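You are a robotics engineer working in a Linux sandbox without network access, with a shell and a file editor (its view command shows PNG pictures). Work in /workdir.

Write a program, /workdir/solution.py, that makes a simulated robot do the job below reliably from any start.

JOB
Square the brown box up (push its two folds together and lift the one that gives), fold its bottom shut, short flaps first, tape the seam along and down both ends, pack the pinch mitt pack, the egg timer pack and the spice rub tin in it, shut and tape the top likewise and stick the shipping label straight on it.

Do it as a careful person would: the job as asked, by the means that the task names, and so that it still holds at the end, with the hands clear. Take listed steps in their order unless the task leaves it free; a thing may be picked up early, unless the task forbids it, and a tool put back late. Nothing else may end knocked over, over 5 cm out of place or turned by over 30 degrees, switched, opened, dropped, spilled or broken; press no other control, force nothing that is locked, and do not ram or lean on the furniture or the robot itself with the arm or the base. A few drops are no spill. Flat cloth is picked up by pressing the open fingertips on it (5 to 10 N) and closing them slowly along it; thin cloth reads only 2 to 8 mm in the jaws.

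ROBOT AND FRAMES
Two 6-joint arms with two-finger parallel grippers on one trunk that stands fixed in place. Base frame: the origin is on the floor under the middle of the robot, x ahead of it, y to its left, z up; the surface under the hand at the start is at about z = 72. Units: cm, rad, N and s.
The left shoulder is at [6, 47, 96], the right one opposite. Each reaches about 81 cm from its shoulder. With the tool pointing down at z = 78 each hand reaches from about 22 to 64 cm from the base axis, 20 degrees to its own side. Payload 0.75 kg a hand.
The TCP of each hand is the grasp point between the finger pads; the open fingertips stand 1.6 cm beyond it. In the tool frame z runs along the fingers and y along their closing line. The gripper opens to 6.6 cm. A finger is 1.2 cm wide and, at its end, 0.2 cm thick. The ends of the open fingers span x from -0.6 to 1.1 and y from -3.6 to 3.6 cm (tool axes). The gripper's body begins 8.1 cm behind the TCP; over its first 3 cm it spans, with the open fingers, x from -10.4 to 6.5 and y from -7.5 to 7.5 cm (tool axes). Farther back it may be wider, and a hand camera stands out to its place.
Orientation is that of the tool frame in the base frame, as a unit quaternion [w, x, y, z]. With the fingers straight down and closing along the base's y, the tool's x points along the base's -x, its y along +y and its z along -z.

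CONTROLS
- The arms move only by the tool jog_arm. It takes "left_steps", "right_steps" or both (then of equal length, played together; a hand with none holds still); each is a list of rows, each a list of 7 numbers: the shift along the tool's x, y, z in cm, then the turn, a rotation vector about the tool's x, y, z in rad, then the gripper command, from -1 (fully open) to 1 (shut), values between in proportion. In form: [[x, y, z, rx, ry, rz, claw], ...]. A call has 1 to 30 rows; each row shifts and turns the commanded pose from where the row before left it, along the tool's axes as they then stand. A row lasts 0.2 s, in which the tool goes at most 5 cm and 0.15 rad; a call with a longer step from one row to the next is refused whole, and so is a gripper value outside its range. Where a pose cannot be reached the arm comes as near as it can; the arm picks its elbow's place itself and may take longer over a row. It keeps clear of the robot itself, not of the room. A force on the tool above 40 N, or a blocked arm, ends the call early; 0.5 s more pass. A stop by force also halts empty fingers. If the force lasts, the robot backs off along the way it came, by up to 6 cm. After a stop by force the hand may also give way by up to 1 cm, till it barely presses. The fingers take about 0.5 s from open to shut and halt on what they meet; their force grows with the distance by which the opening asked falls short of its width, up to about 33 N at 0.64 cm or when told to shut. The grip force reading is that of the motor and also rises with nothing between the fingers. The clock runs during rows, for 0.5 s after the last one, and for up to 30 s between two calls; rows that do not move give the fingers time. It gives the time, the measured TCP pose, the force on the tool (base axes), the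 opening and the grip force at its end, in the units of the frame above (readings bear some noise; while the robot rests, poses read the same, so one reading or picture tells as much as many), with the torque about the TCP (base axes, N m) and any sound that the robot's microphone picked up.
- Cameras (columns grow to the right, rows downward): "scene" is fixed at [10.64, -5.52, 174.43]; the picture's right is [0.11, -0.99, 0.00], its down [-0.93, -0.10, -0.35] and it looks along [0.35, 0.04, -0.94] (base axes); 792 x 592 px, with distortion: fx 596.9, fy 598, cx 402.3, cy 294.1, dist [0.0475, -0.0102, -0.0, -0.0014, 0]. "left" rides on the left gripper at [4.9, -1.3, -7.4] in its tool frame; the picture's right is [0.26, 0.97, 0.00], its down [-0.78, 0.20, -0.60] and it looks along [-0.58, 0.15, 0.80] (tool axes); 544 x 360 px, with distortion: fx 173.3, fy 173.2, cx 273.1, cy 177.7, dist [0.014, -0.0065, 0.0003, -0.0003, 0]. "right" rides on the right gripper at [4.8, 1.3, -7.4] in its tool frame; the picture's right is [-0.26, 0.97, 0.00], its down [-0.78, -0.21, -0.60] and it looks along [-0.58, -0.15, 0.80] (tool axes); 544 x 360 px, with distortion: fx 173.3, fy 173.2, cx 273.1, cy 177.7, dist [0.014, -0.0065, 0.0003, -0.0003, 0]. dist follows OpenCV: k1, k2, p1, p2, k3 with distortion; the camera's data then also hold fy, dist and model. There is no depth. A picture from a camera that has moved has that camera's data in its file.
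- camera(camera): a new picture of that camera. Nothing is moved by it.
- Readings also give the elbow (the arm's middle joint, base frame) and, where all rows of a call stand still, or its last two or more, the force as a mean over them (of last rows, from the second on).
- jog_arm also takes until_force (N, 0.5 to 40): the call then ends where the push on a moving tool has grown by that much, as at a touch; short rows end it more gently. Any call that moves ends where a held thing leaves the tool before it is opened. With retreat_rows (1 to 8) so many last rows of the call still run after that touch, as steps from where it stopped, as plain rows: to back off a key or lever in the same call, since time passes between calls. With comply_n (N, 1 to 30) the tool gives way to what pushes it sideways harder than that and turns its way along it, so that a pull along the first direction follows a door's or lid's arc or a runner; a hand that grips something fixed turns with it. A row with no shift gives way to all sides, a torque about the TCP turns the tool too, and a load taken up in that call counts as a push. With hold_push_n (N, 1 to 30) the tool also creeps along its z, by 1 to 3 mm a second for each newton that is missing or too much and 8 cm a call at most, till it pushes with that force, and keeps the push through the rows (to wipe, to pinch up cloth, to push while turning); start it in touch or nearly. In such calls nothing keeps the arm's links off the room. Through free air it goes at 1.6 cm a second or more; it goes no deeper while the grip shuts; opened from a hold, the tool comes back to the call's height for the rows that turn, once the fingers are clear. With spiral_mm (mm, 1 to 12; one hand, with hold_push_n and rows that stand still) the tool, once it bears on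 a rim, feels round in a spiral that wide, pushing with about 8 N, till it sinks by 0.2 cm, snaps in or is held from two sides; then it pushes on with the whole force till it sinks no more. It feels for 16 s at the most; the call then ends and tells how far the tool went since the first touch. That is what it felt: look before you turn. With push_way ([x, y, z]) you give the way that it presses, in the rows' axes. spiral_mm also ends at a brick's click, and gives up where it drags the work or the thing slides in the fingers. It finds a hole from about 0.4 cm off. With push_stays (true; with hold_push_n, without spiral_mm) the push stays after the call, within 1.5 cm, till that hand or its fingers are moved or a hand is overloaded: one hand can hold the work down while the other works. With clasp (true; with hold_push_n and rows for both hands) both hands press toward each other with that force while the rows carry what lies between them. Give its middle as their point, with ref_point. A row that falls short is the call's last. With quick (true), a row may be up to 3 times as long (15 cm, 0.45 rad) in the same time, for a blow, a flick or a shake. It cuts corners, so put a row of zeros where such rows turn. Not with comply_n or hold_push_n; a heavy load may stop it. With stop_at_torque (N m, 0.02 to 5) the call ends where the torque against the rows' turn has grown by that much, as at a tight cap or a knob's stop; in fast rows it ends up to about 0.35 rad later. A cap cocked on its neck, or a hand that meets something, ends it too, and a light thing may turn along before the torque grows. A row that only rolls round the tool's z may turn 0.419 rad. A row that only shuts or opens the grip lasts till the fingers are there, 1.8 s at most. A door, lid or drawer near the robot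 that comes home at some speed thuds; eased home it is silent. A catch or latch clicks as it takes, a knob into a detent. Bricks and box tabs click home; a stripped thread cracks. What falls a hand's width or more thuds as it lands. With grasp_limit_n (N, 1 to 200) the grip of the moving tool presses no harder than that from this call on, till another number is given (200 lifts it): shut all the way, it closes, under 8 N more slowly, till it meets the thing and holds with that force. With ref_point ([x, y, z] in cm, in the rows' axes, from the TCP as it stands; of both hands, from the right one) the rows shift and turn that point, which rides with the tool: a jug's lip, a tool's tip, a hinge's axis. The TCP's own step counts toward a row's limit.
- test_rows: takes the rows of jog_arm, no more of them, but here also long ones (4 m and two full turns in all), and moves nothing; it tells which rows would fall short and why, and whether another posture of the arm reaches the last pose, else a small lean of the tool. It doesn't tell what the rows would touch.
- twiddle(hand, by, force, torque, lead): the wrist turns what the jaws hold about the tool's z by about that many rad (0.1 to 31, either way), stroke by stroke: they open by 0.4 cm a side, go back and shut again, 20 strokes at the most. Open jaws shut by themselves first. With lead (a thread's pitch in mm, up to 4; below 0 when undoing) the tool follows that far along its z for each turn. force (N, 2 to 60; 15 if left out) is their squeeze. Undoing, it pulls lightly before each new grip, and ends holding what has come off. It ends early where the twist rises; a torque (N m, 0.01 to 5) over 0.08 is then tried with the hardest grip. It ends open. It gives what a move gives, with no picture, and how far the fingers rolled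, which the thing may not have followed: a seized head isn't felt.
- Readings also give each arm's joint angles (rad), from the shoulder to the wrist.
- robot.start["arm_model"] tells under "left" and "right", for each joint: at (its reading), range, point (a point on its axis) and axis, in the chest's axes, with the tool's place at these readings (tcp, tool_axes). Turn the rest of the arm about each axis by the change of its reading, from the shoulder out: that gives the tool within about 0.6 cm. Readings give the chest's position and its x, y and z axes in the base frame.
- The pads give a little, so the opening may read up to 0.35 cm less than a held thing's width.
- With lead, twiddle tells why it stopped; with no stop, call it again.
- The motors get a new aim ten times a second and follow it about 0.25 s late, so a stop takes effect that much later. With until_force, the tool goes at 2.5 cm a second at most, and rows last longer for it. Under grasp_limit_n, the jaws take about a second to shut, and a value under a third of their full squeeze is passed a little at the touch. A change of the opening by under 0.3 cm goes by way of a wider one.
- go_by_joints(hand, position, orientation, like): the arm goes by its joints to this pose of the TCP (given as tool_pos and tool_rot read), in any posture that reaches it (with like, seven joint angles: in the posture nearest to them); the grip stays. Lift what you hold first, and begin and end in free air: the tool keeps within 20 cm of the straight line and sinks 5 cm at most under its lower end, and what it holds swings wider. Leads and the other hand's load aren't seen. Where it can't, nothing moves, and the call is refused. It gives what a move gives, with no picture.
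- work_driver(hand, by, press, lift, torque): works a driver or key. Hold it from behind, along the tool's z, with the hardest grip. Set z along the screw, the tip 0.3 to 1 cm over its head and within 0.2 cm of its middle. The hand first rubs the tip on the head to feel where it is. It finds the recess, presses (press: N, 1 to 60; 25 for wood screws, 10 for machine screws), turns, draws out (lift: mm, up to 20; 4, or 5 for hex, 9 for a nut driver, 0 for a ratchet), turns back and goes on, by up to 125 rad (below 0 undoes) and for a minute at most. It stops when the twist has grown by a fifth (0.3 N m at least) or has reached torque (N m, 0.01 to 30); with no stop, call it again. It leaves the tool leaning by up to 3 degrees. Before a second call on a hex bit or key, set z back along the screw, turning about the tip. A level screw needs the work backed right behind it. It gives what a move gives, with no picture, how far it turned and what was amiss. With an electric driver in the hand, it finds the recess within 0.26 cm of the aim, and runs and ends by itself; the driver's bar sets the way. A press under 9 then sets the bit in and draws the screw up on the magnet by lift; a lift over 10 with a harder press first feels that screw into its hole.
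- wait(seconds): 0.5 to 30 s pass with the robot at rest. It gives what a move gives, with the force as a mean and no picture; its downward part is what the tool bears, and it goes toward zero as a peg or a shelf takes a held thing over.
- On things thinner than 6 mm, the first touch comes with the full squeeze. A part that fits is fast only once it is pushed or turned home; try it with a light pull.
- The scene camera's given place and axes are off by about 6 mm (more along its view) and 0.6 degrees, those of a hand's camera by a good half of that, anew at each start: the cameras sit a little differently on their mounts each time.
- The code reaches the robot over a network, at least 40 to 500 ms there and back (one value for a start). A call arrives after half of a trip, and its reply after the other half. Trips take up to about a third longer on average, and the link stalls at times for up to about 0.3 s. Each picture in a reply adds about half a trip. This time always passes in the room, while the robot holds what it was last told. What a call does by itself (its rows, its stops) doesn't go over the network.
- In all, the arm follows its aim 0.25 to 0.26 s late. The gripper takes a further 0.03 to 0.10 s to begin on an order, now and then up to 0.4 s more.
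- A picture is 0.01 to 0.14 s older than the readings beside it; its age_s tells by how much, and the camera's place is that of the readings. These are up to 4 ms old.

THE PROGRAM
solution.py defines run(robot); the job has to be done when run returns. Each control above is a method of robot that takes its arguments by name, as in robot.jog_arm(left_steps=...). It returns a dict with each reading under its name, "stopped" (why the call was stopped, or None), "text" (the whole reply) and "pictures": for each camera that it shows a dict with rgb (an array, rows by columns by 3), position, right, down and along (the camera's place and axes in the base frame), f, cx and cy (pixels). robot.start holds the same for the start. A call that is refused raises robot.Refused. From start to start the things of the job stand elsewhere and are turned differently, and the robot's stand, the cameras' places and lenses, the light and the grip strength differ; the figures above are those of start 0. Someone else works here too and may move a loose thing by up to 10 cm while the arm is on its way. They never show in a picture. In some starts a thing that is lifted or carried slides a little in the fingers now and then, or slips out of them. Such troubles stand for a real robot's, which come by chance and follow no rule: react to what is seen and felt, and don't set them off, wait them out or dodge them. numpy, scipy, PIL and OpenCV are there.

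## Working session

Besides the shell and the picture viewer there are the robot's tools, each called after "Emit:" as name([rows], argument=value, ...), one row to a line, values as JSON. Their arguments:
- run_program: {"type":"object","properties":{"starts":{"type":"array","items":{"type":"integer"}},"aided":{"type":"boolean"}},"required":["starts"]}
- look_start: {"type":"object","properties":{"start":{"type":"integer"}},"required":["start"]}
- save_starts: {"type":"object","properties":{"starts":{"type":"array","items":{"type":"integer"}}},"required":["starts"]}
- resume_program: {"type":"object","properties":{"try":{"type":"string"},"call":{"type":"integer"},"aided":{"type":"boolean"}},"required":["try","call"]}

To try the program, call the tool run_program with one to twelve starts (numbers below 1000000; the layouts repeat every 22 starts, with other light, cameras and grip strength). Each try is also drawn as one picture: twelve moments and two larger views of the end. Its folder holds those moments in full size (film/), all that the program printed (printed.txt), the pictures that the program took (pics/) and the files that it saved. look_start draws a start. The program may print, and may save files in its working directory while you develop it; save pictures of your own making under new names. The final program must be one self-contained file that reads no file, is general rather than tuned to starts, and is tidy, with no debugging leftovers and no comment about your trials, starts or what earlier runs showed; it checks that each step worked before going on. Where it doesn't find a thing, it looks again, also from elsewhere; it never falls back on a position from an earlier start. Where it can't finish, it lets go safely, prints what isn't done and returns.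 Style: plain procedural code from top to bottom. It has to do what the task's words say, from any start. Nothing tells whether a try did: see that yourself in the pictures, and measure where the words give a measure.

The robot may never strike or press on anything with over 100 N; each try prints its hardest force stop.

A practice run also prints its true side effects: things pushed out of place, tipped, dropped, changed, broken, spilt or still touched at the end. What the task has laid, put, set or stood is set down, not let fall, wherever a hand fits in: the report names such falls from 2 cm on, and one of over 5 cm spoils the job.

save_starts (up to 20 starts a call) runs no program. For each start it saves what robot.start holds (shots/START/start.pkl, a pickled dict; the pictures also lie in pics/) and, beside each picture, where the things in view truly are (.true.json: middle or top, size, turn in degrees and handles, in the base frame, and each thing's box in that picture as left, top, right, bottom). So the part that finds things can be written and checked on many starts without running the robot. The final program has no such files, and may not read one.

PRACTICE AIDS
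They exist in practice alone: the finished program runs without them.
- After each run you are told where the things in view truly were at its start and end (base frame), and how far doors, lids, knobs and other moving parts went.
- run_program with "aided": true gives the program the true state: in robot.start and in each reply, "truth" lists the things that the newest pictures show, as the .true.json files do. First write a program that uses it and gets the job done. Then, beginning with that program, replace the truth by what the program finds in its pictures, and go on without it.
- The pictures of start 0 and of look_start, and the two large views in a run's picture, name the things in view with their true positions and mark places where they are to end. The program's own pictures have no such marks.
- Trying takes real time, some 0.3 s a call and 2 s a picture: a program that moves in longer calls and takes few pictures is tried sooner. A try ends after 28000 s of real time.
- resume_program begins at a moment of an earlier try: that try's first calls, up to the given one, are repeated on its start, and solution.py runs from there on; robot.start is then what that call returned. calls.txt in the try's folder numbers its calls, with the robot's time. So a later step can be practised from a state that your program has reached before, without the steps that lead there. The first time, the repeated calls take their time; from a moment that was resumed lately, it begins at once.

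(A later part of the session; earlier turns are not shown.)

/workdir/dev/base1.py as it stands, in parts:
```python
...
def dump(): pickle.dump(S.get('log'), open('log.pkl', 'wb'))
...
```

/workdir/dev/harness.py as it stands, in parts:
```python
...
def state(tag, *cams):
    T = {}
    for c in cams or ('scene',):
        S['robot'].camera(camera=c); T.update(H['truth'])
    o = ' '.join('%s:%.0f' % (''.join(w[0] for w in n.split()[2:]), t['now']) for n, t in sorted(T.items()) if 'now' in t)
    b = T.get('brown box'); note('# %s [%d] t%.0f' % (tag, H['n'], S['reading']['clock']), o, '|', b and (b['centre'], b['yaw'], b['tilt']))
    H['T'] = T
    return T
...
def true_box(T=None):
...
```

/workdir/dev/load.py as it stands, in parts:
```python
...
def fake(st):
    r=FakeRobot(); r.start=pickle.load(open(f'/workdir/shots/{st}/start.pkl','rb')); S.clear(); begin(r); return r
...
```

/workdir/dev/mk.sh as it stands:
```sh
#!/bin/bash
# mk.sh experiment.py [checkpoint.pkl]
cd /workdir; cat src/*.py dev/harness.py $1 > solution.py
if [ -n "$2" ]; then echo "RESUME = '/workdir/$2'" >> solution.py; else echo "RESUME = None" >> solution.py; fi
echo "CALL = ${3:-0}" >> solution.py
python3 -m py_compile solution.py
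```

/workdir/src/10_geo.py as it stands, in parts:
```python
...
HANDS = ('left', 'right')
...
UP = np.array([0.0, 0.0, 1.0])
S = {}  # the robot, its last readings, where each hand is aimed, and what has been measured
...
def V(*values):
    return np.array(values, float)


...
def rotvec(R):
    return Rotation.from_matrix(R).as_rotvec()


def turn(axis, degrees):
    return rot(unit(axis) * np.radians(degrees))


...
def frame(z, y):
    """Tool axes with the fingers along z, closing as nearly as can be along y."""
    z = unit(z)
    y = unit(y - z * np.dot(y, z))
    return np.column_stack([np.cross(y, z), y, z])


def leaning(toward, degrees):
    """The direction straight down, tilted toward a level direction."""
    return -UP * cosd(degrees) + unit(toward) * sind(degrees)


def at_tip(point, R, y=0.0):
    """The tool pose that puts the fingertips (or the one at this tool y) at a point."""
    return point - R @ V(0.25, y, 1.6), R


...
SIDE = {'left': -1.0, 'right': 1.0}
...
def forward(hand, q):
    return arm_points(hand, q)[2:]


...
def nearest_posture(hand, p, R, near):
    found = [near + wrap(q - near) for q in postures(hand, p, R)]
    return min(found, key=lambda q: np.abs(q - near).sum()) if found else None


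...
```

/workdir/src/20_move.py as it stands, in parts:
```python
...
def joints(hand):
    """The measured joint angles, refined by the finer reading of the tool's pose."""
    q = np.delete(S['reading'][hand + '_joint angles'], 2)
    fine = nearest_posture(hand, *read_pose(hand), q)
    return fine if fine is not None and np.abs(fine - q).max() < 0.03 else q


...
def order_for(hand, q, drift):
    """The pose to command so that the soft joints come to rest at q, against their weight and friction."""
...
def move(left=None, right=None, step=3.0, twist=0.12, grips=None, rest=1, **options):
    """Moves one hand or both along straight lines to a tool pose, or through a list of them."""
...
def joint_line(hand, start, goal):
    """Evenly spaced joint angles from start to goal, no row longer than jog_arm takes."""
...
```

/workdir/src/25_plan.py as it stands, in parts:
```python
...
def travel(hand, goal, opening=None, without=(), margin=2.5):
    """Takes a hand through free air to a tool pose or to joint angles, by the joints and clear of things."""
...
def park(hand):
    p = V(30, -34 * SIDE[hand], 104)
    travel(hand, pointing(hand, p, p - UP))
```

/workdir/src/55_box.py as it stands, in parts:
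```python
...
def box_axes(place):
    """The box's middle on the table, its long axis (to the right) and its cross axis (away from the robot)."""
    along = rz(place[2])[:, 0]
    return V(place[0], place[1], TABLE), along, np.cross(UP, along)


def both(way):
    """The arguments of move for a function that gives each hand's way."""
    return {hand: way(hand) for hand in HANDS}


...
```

View /workdir/view/v.png

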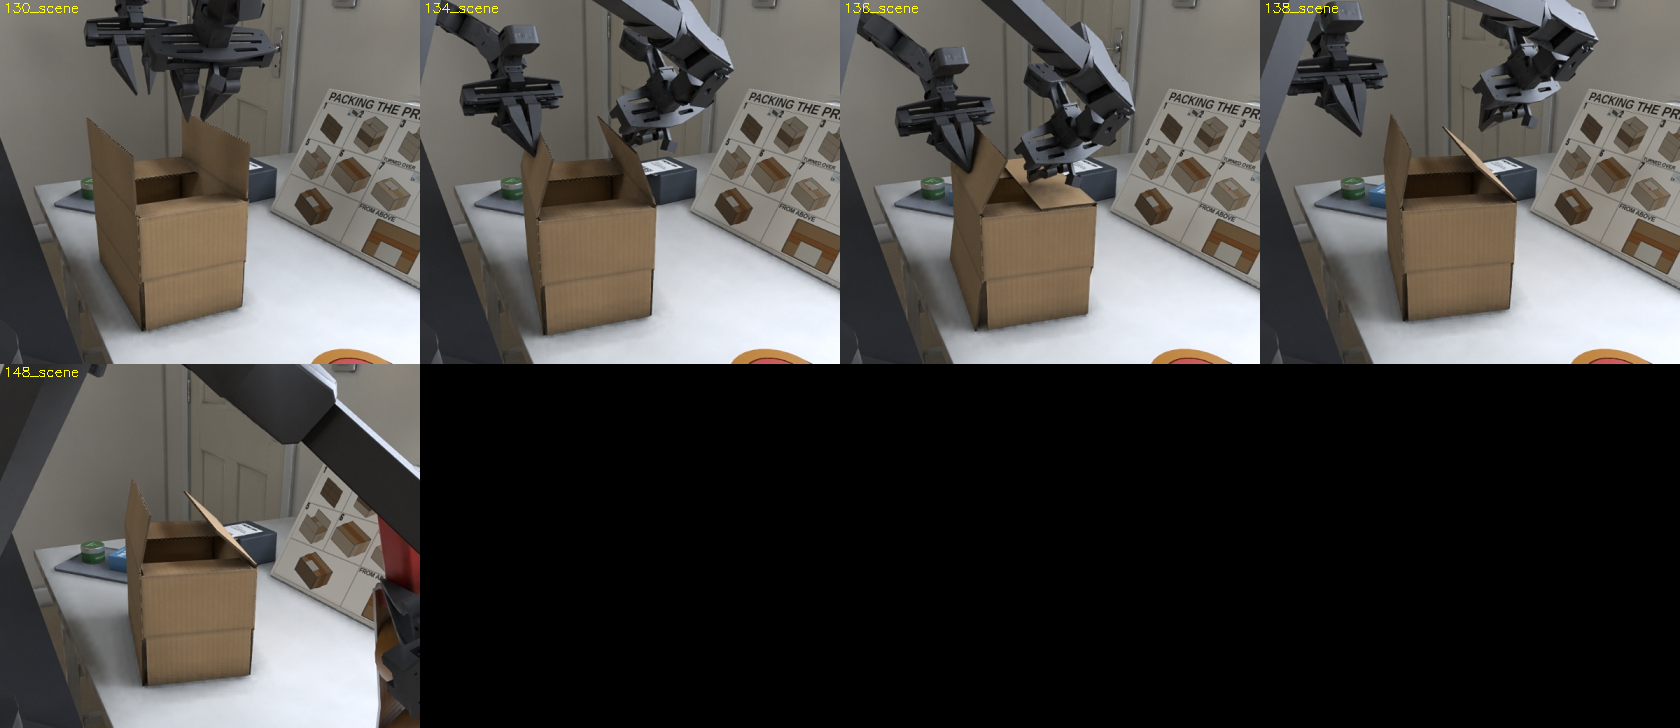

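```bash
cd /workdir && cat >> dev/harness.py <<'E'
_play = play; H['data'] = []
def play(paths, rest=1, **options):
    r = _play(paths, rest, **options)
    if not r:
        for h in paths:
            q = joints(h); H['data'].append((h, nearest_posture(h, *S['sent'][h], q), q, V(*S['reading'][h + '_ft_force']), V(*S['reading'][h + '_wrist_torque'])))
        pickle.dump(H['data'], open('data.pkl', 'wb'))
    return r
E
cat > dev/e15.py <<'E'
def experiment():
    state('0'); place = true_box(); middle, along, across = box_axes(place)
    # press on the rim in several directions, and move in free air
    R = {h: frame(leaning(-along * SIDE[h], 35), np.cross(along * SIDE[h], UP)) for h in HANDS}
    for h in HANDS: travel(h, at_tip(middle + along * SIDE[h] * 16 + UP * 15, R[h]), 6.6)
    for d in (1, -0.5, -1.5, -2.5):
        for up, side in ((0, 0), (0.7, 0), (-0.7, 0.7), (0, -0.7)):
            move(**both(lambda h: at_tip(middle + along * SIDE[h] * (12.8 + d) + UP * (15 + up) + across * side * SIDE[h] * 0.5, turn(along, side * 3) @ R[h])), step=0.6, rest=2)
    move(**both(lambda h: at_tip(middle + along * SIDE[h] * 18 + UP * 15, R[h])), step=1)
    for h in HANDS:
        park(h); q0 = S['aim'][h]
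        for k in range(8): play({h: joint_line(h, S['aim'][h], q0 + np.random.uniform(-1, 1, 6) * V(0.2, 0.1, 0.1, 1, 0.4, 1))}, rest=2)
E
dev/mk.sh dev/e15.py runs/031_start3/cp_short.pkl
```

```text
(no output)
```

Emit:
resume_program(try="031_start3", call=129, aided=true)

```text
start 3: the program ran to its end; ended at 371 s after 38 calls; force stops 0; side effects: none; picture: runs/033_start3/film.png
truly, at the start (base frame, cm): brown box middle [39.9, -10.8, 72.2], turned -73.0 degrees; pinch mitt pack middle [47.4, 15.0, 74.4], turned 37.0 degrees; brown box inside top [35.6, -12.2, 80.3], turned -73.0 degrees; egg timer pack middle [41.5, 21.8, 74.2], turned 41.0 degrees; spice rub tin middle [35.5, 28.8, 74.4], turned 41.0 degrees; shipping label middle [66.6, 18.4, 79.5], turned -83.0 degrees; brown box left bottom flap middle [30.3, -9.6, 72.8], turned to 0.0 degrees (shut 90.0, open 0.0); prize tray middle [41.5, 21.8, 72.4], turned 41.0 degrees; brown box left wall middle [38.7, -7.0, 72.8], turned to 2.0 degrees (shut 90.0, open 0.0); brown box front bottom flap middle [31.2, -13.6, 72.2], turned to 0.0 degrees (shut 90.0, open 0.0); brown box left top flap middle [47.0, -4.4, 72.8], turned to 0.0 degrees (shut 90.0, open 0.0); brown box front top flap middle [48.6, -8.1, 72.2], turned to 0.0 degrees (shut 90.0, open 0.0); brown box back bottom flap middle [35.9, -28.8, 73.1], turned to 0.0 degrees (shut 90.0, open 0.0); brown box back wall middle [44.7, -26.1, 73.1], turned to 178.0 degrees (shut 90.0, open 0.0); brown box back top flap middle [53.4, -23.4, 73.1], turned to 0.0 degrees (shut 90.0, open 0.0); brown box right bottom flap middle [37.5, -32.5, 72.5], turned to -0.0 degrees (shut 90.0, open 0.0)
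truly, at the end (base frame, cm): brown box middle [28.7, -13.2, 85.1], turned -87.0 degrees; brown box inside top [36.9, -12.8, 89.6], turned -87.0 degrees; spice rub tin middle [35.2, 30.6, 74.4], turned 42.0 degrees; shipping label middle [66.6, 18.4, 79.5], turned -83.0 degrees; brown box front bottom flap middle [28.6, -13.3, 94.3], turned to -1.4 degrees (shut 90.0, open 0.0); brown box right bottom flap middle [37.5, -21.3, 89.1], turned to 100.1 degrees (shut 90.0, open 0.0); brown box right wall middle [37.5, -25.3, 85.1], turned to 87.6 degrees (shut 90.0, open 0.0); brown box back bottom flap middle [45.1, -13.1, 94.3], turned to 0.0 degrees (shut 90.0, open 0.0); brown box right top flap middle [37.5, -25.3, 76.4], turned to -0.0 degrees (shut 90.0, open 0.0); brown box left bottom flap middle [36.3, -5.0, 89.6], turned to 92.9 degrees (shut 90.0, open 0.0); brown box front top flap middle [28.8, -13.2, 76.0], turned to 0.9 degrees (shut 90.0, open 0.0); brown box back wall middle [45.1, -13.1, 85.1], turned to 92.4 degrees (shut 90.0, open 0.0); brown box left wall middle [36.3, -1.0, 85.1], turned to 87.6 degrees (shut 90.0, open 0.0); red tape gun middle [42.2, -50.3, 74.9], turned -7.0 degrees; brown box back top flap middle [45.0, -13.1, 76.0], turned to 0.9 degrees (shut 90.0, open 0.0); prize tray middle [41.4, 23.9, 72.4], turned 43.0 degrees
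truly, parts that move: brown box left bottom flap turns from 90 (shut) to 0 (open) degrees: 0 at the start, 0 to 93.1 on the way, 92.9 at the end; brown box left wall turns from 90 (shut) to 0 (open) degrees: 2 at the start, 2 to 88.1 on the way, 87.6 at the end; brown box front bottom flap turns from 90 (shut) to 0 (open) degrees: 0 at the start, -1.5 to 0 on the way, -1.4 at the end; brown box left top flap turns from 90 (shut) to 0 (open) degrees: 0 at the start, 0 to 1.2 on the way, 1.1 at the end; brown box front top flap turns from 90 (shut) to 0 (open) degrees: 0 at the start, 0 to 1.3 on the way, 0.9 at the end; brown box back bottom flap turns from 90 (shut) to 0 (open) degrees: 0 at the start, 0 to 0 on the way, 0 at the end; brown box back wall turns from 90 (shut) to 0 (open) degrees: 178 at the start, 91.9 to 178 on the way, 92.4 at the end; brown box back top flap turns from 90 (shut) to 0 (open) degrees: 0 at the start, 0 to 1.1 on the way, 0.9 at the end
```

```bash
cd /workdir && dev/L 200; cat > dev/t17.py <<'E'
exec(open('/workdir/dev/load.py').read())
D=pickle.load(open(sys.argv[1],'rb')); fake(3)
rows=[]
for h,qc,q,F,T in D:
    p,R=forward(h,q); J=np.array([np.r_[(forward(h,q+1e-5*e)[0]-p)/100,rotvec(forward(h,q+1e-5*e)[1]@R.T)]/1e-5 for e in np.eye(6)])
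    tau=-J@np.r_[F,T]
    q0=nearest_posture(h,*order_for(h,q,np.zeros(6)),q)
    rows.append(np.r_[qc-q0,tau])
A=np.array(rows)
for j in range(6):
    x,y=A[:,j],A[:,6+j]; k,b=np.polyfit(y,x,1); print(j,'kp %.1f'%(1/k),'offset deg %.2f'%np.degrees(b),'resid deg %.2f'%np.degrees(np.std(x-k*y-b)),'range deg',np.degrees([x.min(),x.max()]),'tau',np.array([y.min(),y.max()]))
E
python3 dev/t17.py runs/033_start3/data.pkl
```

```text
runs/033_start3
# 0 [130] t285 bbf:0 btf:1 bw:92 fbf:-2 ftf:1 lbf:93 ltf:1 lw:88 rbf:100 rtf:-0 rw:88 | ([28.8, -12.7, 85.1], -89.0, 90)
   true box [ 37.05 -12.9   85.1 ] -89.3 dz 0.0
0 kp 81.5 offset deg 0.38 resid deg 0.62 range deg [-0.42  3.91] tau [-1.34  4.95]
1 kp 214.6 offset deg -0.10 resid deg 0.49 range deg [-1.48  0.74] tau [-3.81  2.01]
2 kp 428.2 offset deg 0.04 resid deg 0.40 range deg [-1.39  1.4 ] tau [-6.47  3.43]
3 kp 105.5 offset deg 0.13 resid deg 0.34 range deg [-0.5   1.94] tau [-0.72  2.54]
4 kp 430.1 offset deg 0.14 resid deg 0.36 range deg [-0.81  0.81] tau [-3.68  2.55]
5 kp 14.0 offset deg 0.41 resid deg 0.57 range deg [-0.65  3.04] tau [-0.09  0.58]
```

```bash
cd /workdir && cat >> dev/t17.py <<'E'
for (h,qc,q,F,T),r in zip(D,A):
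    if h=='right' or len(sys.argv)>2: print(h[0],np.degrees(r[:6]),r[6:])
E
python3 dev/t17.py runs/033_start3/data.pkl | tail -30
```

```text
3 kp 105.5 offset deg 0.13 resid deg 0.34 range deg [-0.5   1.94] tau [-0.72  2.54]
4 kp 430.1 offset deg 0.14 resid deg 0.36 range deg [-0.81  0.81] tau [-3.68  2.55]
5 kp 14.0 offset deg 0.41 resid deg 0.57 range deg [-0.65  3.04] tau [-0.09  0.58]
r [ 0.11 -0.38  1.4   0.28 -0.05  0.14] [ 0.18  1.57  1.71 -0.34 -0.1   0.1 ]
r [ 0.67 -0.    0.11  0.58 -0.48  0.51] [-1.09 -0.5  -3.46  0.79 -2.07  0.09]
r [ 0.46 -1.2  -0.07  0.01  0.25  0.62] [ 0.26 -2.82 -1.86  0.62  0.66 -0.05]
r [ 0.49  0.15  0.89  0.78 -0.49 -0.17] [ 0.35  1.94  2.09 -0.41  0.01  0.06]
r [ 0.07 -0.36 -0.18  0.09  0.46  0.36] [-0.89 -1.05 -2.49  0.38 -0.72 -0.04]
r [ 0.98  0.04 -0.02  0.59 -0.28  0.53] [-0.13 -0.53 -3.1   0.85 -1.64  0.03]
r [ 0.91 -1.17  0.    0.43  0.07  0.5 ] [ 1.14 -2.88 -1.76  0.86  0.53 -0.03]
r [ 0.98  0.03  1.01  0.95 -0.43  0.1 ] [0.69 1.38 1.37 0.03 0.03 0.15]
r [ 0.87 -0.38 -0.36  0.07  0.32  1.01] [-0.08 -0.83 -2.67  0.69 -0.7  -0.04]
r [ 2.54 -0.43 -0.31  1.   -0.24  1.57] [ 1.84 -1.53 -3.47  1.86 -0.9   0.2 ]
r [ 2.52 -1.22 -0.39  0.51  0.27  2.05] [ 2.89 -2.81 -2.38  1.69  1.02  0.06]
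r [ 2.35 -0.13  0.76  1.01 -0.04  1.55] [2.84 1.8  1.38 0.82 0.45 0.27]
r [ 1.9  -0.53 -0.23  1.01  0.56  1.17] [ 1.53 -1.69 -4.11  1.75 -0.7   0.02]
r [ 3.58 -0.39 -0.15  1.94  0.28  1.72] [ 3.71 -0.85 -3.03  2.49 -0.5   0.39]
r [ 3.42 -1.48 -0.37  1.51  0.71  1.73] [ 4.19 -3.76 -3.97  2.54  0.84  0.12]
r [ 3.61  0.08  0.54  1.84 -0.2   1.61] [4.15 1.52 0.25 1.66 0.44 0.42]
r [ 3.49 -0.44 -0.42  1.56  0.2   2.04] [ 3.07 -2.11 -4.45  2.31 -0.35  0.07]
r [ 0.13 -1.17  0.87 -0.01  0.08  0.18] [ 1.06 -0.61  3.32 -0.72  2.55 -0.09]
r [ 0.16 -0.97 -0.15  0.19  0.43  0.41] [-0.1  -1.95 -1.54 -0.15  0.74  0.04]
r [-0.09  0.24 -0.21  0.16 -0.12  0.19] [-0.59 -0.88 -3.68  0.36 -1.96 -0.01]
r [ 0.35 -0.89  0.17  0.73  0.81  1.02] [ 1.79 -1.07  2.49 -0.24  2.38 -0.02]
r [ 0.41 -0.47 -0.66 -0.15  0.36  0.4 ] [ 0.26 -1.81 -2.3  -0.11 -0.45  0.01]
r [ 0.42 -0.47  0.28  0.31  0.76  0.65] [-0.04 -0.15  3.    0.25  2.13 -0.08]
r [ 0.5  -0.64  0.18 -0.07  0.59  0.41] [-0.47 -0.31  2.63  0.52  1.23  0.04]
r [ 0.5   0.26 -0.97  0.38  0.03  0.3 ] [-0.77 -0.75 -3.47  0.82 -2.12  0.03]
r [ 0.2   0.3  -0.46  0.15  0.06  0.13] [-0.39 -0.57 -2.94  0.47 -1.91 -0.03]
r [ 0.18 -1.17  0.64  0.14  0.75  0.18] [0.17 0.15 3.23 0.08 2.09 0.05]
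```

```bash
cd /workdir; ls; ls src dev
```

```text
__pycache__
dev
pics
runs
shots
solution.py
src
start0
view
dev:
L
base0.py
base1.py
cal.pkl
e1.py
e10.py
e11.py
e12.py
e13.py
e14.py
e15.py
e2.py
e3.py
e4.py
e5.py
e6.py
e7.py
e8.py
e9.py
gunlib.py
harness.py
kin.py
lay.py
load.py
mk.sh
mont.py
plot.py
t10.py
t11.py
t12.py
t13.py
t14.py
t15.py
t16.py
t17.py
t2.py
t3.py
t4.py
t5.py
t6.py
t7.py
t8.py
t9.py
t_kin.py
tab.py
vis0.py
x.py

src:
10_geo.py
20_move.py
25_plan.py
30_see.py
40_flat.py
45_survey.py
55_box.py
60_gun.py
```

```bash
cd /workdir; cat src/10_geo.py src/20_move.py
```

```text
import cv2
import numpy as np
from scipy.optimize import least_squares
from scipy.spatial.transform import Rotation

HANDS = ('left', 'right')
TABLE = 72.0
UP = np.array([0.0, 0.0, 1.0])
S = {}  # the robot, its last readings, where each hand is aimed, and what has been measured


class Trouble(Exception):
    """A step that could not be done."""


# ---------------------------------------------------------------- geometry

def V(*values):
    return np.array(values, float)


def unit(v):
    v = np.asarray(v, float)
    return v / np.linalg.norm(v)


def cosd(degrees):
    return np.cos(np.radians(degrees))


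def sind(degrees):
    return np.sin(np.radians(degrees))


def wrap(angle):
    return (angle + np.pi) % (2 * np.pi) - np.pi


def rot(vector):
    return cv2.Rodrigues(np.asarray(vector, float))[0]


def rotvec(R):
    return Rotation.from_matrix(R).as_rotvec()


def turn(axis, degrees):
    return rot(unit(axis) * np.radians(degrees))


def rz(a):
    c, s = np.cos(a), np.sin(a)
    return np.array([[c, -s, 0], [s, c, 0], [0, 0, 1]])


def ry(a):
    c, s = np.cos(a), np.sin(a)
    return np.array([[c, 0, s], [0, 1, 0], [-s, 0, c]])


def frame(z, y):
    """Tool axes with the fingers along z, closing as nearly as can be along y."""
    z = unit(z)
    y = unit(y - z * np.dot(y, z))
    return np.column_stack([np.cross(y, z), y, z])


def leaning(toward, degrees):
    """The direction straight down, tilted toward a level direction."""
    return -UP * cosd(degrees) + unit(toward) * sind(degrees)


def at_tip(point, R, y=0.0):
    """The tool pose that puts the fingertips (or the one at this tool y) at a point."""
    return point - R @ V(0.25, y, 1.6), R


def shifted(tool, by):
    return tool[0] + by, tool[1]


# ---------------------------------------------------------------- arm kinematics

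SIDE = {'left': -1.0, 'right': 1.0}
UPPER, FORE, HAND, CRANK = 30.59, 30.0, 19.97, 0.1974
Q_LOW = V(-3.0, -1.75, 0.15, -3.0, -1.78, -3.0)
Q_HIGH = V(3.0, 1.18, 3.0, 3.0, 2.14, 3.0)


def shoulder(hand):
    return V(6, -47 * SIDE[hand], 96)


def arm_points(hand, q):
    """Elbow, wrist, TCP and tool axes at these joint angles."""
    s = SIDE[hand]
    waist = rz(s * q[0])
    elbow = shoulder(hand) + waist @ ry(q[1] + CRANK)[:, 2] * UPPER
    forearm = waist @ ry(q[1] + q[2])
    wrist = elbow + forearm[:, 2] * FORE
    R = forearm @ rz(s * q[3]) @ ry(q[4]) @ rz(s * q[5])
    return elbow, wrist, wrist + R[:, 2] * HAND, R


def forward(hand, q):
    return arm_points(hand, q)[2:]


def postures(hand, p, R):
    """Both elbow-up sets of joint angles for a tool pose; none if it is out of reach."""
    s = SIDE[hand]
    w = p - R[:, 2] * HAND - shoulder(hand)
    d = np.linalg.norm(w)
    if not 5 < d < UPPER + FORE - 0.02:
        return []
    heading, lean = np.arctan2(w[1], w[0]), np.arctan2(np.hypot(w[0], w[1]), w[2])
    a = np.arccos((UPPER ** 2 + d * d - FORE ** 2) / (2 * UPPER * d))
    b = np.arccos((FORE ** 2 + d * d - UPPER ** 2) / (2 * FORE * d))
    M = (rz(heading) @ ry(lean + b)).T @ R
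    bend = np.arccos(np.clip(M[2, 2], -1, 1))
    u, v = np.arctan2(M[1, 2], M[0, 2]), np.arctan2(M[2, 1], -M[2, 0])
    return [V(s * heading, lean - a - CRANK, a + b + CRANK, s * wrap(u + flip), sign * bend, s * wrap(v + flip))
            for flip, sign in ((0, 1), (np.pi, -1))]


def nearest_posture(hand, p, R, near):
    found = [near + wrap(q - near) for q in postures(hand, p, R)]
    return min(found, key=lambda q: np.abs(q - near).sum()) if found else None


def allowed(q, margin=0.0):
    return q is not None and bool((q > Q_LOW + margin).all() and (q < Q_HIGH - margin).all())


def true_pose(hand, q, error=None):
    """Where the tool really is at these joint readings. The error: joint offsets, shift, turn, camera mount."""
    error = S['error'][hand] if error is None else error
    p, R = forward(hand, q + error[:6])
    return p + error[6:9], rot(error[9:12]) @ R


def joints_for(hand, tool, near=None):
    """The joint readings that really put the tool at a pose: those next to near, or else all allowed ones."""
    error = S['error'][hand]
    p, R = tool[0] - error[6:9], rot(-error[9:12]) @ tool[1]
    if near is None:
        return [q - error[:6] for q in postures(hand, p, R) if allowed(q - error[:6])]
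    q = nearest_posture(hand, p, R, near + error[:6])
    return None if q is None else q - error[:6]


# ---------------------------------------------------------------- motion

def begin(robot):
    S.update(robot=robot, reading=robot.start, grip={}, aim={}, sent={}, held={},
             drift={hand: np.zeros(6) for hand in HANDS},
             error={hand: np.zeros(18) for hand in HANDS},
             room={'table': [block((60, 0, TABLE - 10), (200, 300, 20))], 'bench': [block((0, 0, 73), (39, 130, 21))],
                   'leaflet': [block((76, -20, 85), (30, 70, 28))]})
    for hand in HANDS:
        take_stock(hand)
        S['grip'][hand] = 6.6


def read_pose(hand):
    w, x, y, z = S['reading'][hand + '_tool_rot']
    return V(*S['reading'][hand + '_tool_pos']), Rotation.from_quat([x, y, z, w]).as_matrix()


def joints(hand):
    """The measured joint angles, refined by the finer reading of the tool's pose."""
    q = np.delete(S['reading'][hand + '_joint angles'], 2)
    fine = nearest_posture(hand, *read_pose(hand), q)
    return fine if fine is not None and np.abs(fine - q).max() < 0.03 else q


def pose(hand):
    return true_pose(hand, joints(hand))


def aim(hand):
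    return true_pose(hand, S['aim'][hand])


def tip(hand, y=0.0):
    p, R = pose(hand)
    return p + R @ V(0.25, y, 1.6)


def gap(hand):
    return S['reading'][hand + '_finger_gap']


def force(hand):
    return V(*S['reading'].get(hand + '_mean force', S['reading'][hand + '_ft_force']))


def between(a, b, share):
    return a[0] + (b[0] - a[0]) * share, a[1] @ rot(rotvec(a[1].T @ b[1]) * share)


def follow(hand, tools, q):
    """Joint angles along a run of tool poses, or None where the arm cannot keep to it."""
    path = []
    for tool in tools:
        new = joints_for(hand, tool, q)
        if not allowed(new) or np.abs(new - q).max() > 0.9:
            return None
        path.append(new)
        q = new
    return path


def straight(start, ways, step, twist):
    """Rows along straight lines through each hand's waypoints; the hands pass their waypoints together."""
    rows, last = {hand: [] for hand in ways}, dict(start)
    for i in range(max(len(way) for way in ways.values())):
        goal = {hand: way[min(i, len(way) - 1)] for hand, way in ways.items()}
        n = max(max(np.linalg.norm(goal[h][0] - last[h][0]) / step,
                    np.linalg.norm(rotvec(last[h][1].T @ goal[h][1])) / twist) for h in ways)
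        n = max(1, int(np.ceil(n - 1e-6)))
        for hand in ways:
            rows[hand] += [between(last[hand], goal[hand], k / n) for k in range(1, n + 1)]
        last = goal
    return rows


def order_for(hand, q, drift):
    """The pose to command so that the soft joints come to rest at q, against their weight and friction."""
    def energy(q):
        elbow, wrist, p = arm_points(hand, q)[:3]
        return (0.43 * elbow[2] + 0.24 * wrist[2] + 0.26 * p[2]) / 30

    sag = V(0, 1, 0.88, 1, 1, 0) * V(*[energy(q) - energy(q + 1e-3 * e) for e in np.eye(6)]) / 1e-3
    friction = V(0.1, 0.14 + 0.62 * abs(sag[1]), 0.38, 0.15, 0.16, 0.12)
    return forward(hand, q + np.radians(friction * drift - sag))


def take_stock(hand):
    """Takes the hand, which must touch nothing, to be aimed where it is."""
    S['aim'][hand] = joints(hand)
    S['sent'][hand] = order_for(hand, S['aim'][hand], S['drift'][hand])


def orders_along(hand, path):
    """The poses to command along a joint path, and the way that each joint last moved."""
    orders, last, drift = [], S['aim'][hand], S['drift'][hand]
    for q in path:
        drift = np.clip(drift + (q - last) / 0.002, -1, 1)
        orders.append((order_for(hand, q, drift), drift))
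        last = q
    return orders


def play(paths, rest=1, **options):
    """Runs joint paths as rows of jog_arm. Returns why it stopped early, or None."""
    count = max(len(path) for path in paths.values()) + rest
    paths = {hand: list(path) + [path[-1]] * (count - len(path)) for hand, path in paths.items()}
    orders = {hand: orders_along(hand, path) for hand, path in paths.items()}
    plan, last = [], S['sent']
    for i in range(count):
        goal = {hand: orders[hand][i][0] for hand in paths}
        parts = straight(last, {hand: [goal[hand]] for hand in paths}, 4.95, 0.149)
        plan += [(i, dict(zip(parts, part))) for part in zip(*parts.values())]
        last = goal
    size = int(np.ceil(len(plan) / np.ceil(len(plan) / 30)))
    for first in range(0, len(plan), size):
        part, rows = plan[first:first + size], {}
        lines = {hand: [S['sent'][hand]] + [goal[hand] for _, goal in part] for hand in paths}
        for hand, line in lines.items():
            claw = float(np.clip(1 - S['grip'][hand] / 3.3, -1, 1))
            rows[hand + '_steps'] = [[*map(float, R0.T @ (p - p0)), *map(float, rotvec(R0.T @ R)), claw]
                                     for (p0, R0), (p, R) in zip(line, line[1:])]
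        S['reading'] = S['robot'].jog_arm(**rows, **options)
        stopped = S['reading']['stopped']
        if 'out of reach' in S['reading']['text']:
            stopped = stopped or 'fell short'
        for hand, line in lines.items():
            if stopped:
                S['drift'][hand] = np.zeros(6)
                take_stock(hand)
            else:
                S['sent'][hand], S['drift'][hand] = line[-1], orders[hand][part[-1][0]][1]
                S['aim'][hand] = nearest_posture(hand, *forward(hand, paths[hand][part[-1][0]]), joints(hand))
        if stopped:
            return stopped
    return None


def move(left=None, right=None, step=3.0, twist=0.12, grips=None, rest=1, **options):
    """Moves one hand or both along straight lines to a tool pose, or through a list of them."""
    S['grip'].update(grips or {})
    ways = {hand: way if isinstance(way, list) else [way]
            for hand, way in (('left', left), ('right', right)) if way is not None}
    for hand in grips or {}:
        ways.setdefault(hand, [aim(hand)])
    rows = straight({hand: aim(hand) for hand in ways}, ways, step, twist)
    paths = {hand: follow(hand, rows[hand], S['aim'][hand]) for hand in ways}
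    for hand in ways:
        if paths[hand] is None:
            raise Trouble('the %s hand cannot follow its way' % hand)
    return play(paths, rest, **options)


def set_grip(hand, opening, rest=3, **options):
    S['grip'][hand] = opening
    return play({hand: [S['aim'][hand]]}, rest, **options)


def joint_line(hand, start, goal):
    """Evenly spaced joint angles from start to goal, no row longer than jog_arm takes."""
    fine = [forward(hand, start + (goal - start) * k / 12) for k in range(13)]
    need = max(max(np.linalg.norm(b[0] - a[0]) / 4.2, np.linalg.norm(rotvec(a[1].T @ b[1])) / 0.135)
               for a, b in zip(fine, fine[1:]))
    n = int(max(12 * need, np.abs(goal - start).max() / 0.2)) + 1
    return [start + (goal - start) * k / n for k in range(1, n + 1)]


def run_joints(hand, path):
    """Runs one hand's joint path; a stretch where the wrist is nearly straight is left to go_by_joints."""
    bends = np.abs([q[4] for q in path])
    straight_wrist = np.flatnonzero(bends < 0.3)
    if not len(straight_wrist):
        return play({hand: path})
    first = straight_wrist[0]
    last = min([i for i in range(first, len(path)) if bends[i] >= 0.3] + [len(path) - 1])
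    stopped = play({hand: path[:first] or [S['aim'][hand]]}, rest=0)
    if stopped:
        return stopped
    (p, R), drift = orders_along(hand, path[first:last + 1])[-1]
    S['reading'] = S['robot'].go_by_joints(hand=hand, position=p.tolist(), like=np.insert(path[last], 2, 0).tolist(),
                                           orientation=np.roll(Rotation.from_matrix(R).as_quat(), 1).tolist())
    S['aim'][hand], S['sent'][hand], S['drift'][hand] = path[last], (p, R), drift
    if S['reading']['stopped']:
        take_stock(hand)
        return S['reading']['stopped']
    return run_joints(hand, path[last + 1:]) if path[last + 1:] else None


def settle(*hands, within=0.2, tries=2):
    """Takes up what is left of the lag of hands that touch nothing."""
    goals = {hand: aim(hand) for hand in hands}
    for _ in range(tries):
        off = [hand for hand, (p, R) in goals.items()
               if np.linalg.norm(p - pose(hand)[0]) > within or np.linalg.norm(rotvec(R @ pose(hand)[1].T)) > 0.015]
        for hand in off:
            take_stock(hand)
        if not off or move(**{hand: goals[hand] for hand in off}, step=1.5):
            return


def touch(hand, by, newtons=6.0, step=0.4):
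    """Shifts a hand slowly until it meets something. Tells whether it did."""
    return move(**{hand: shifted(aim(hand), by)}, step=step, until_force=newtons) is not None
```

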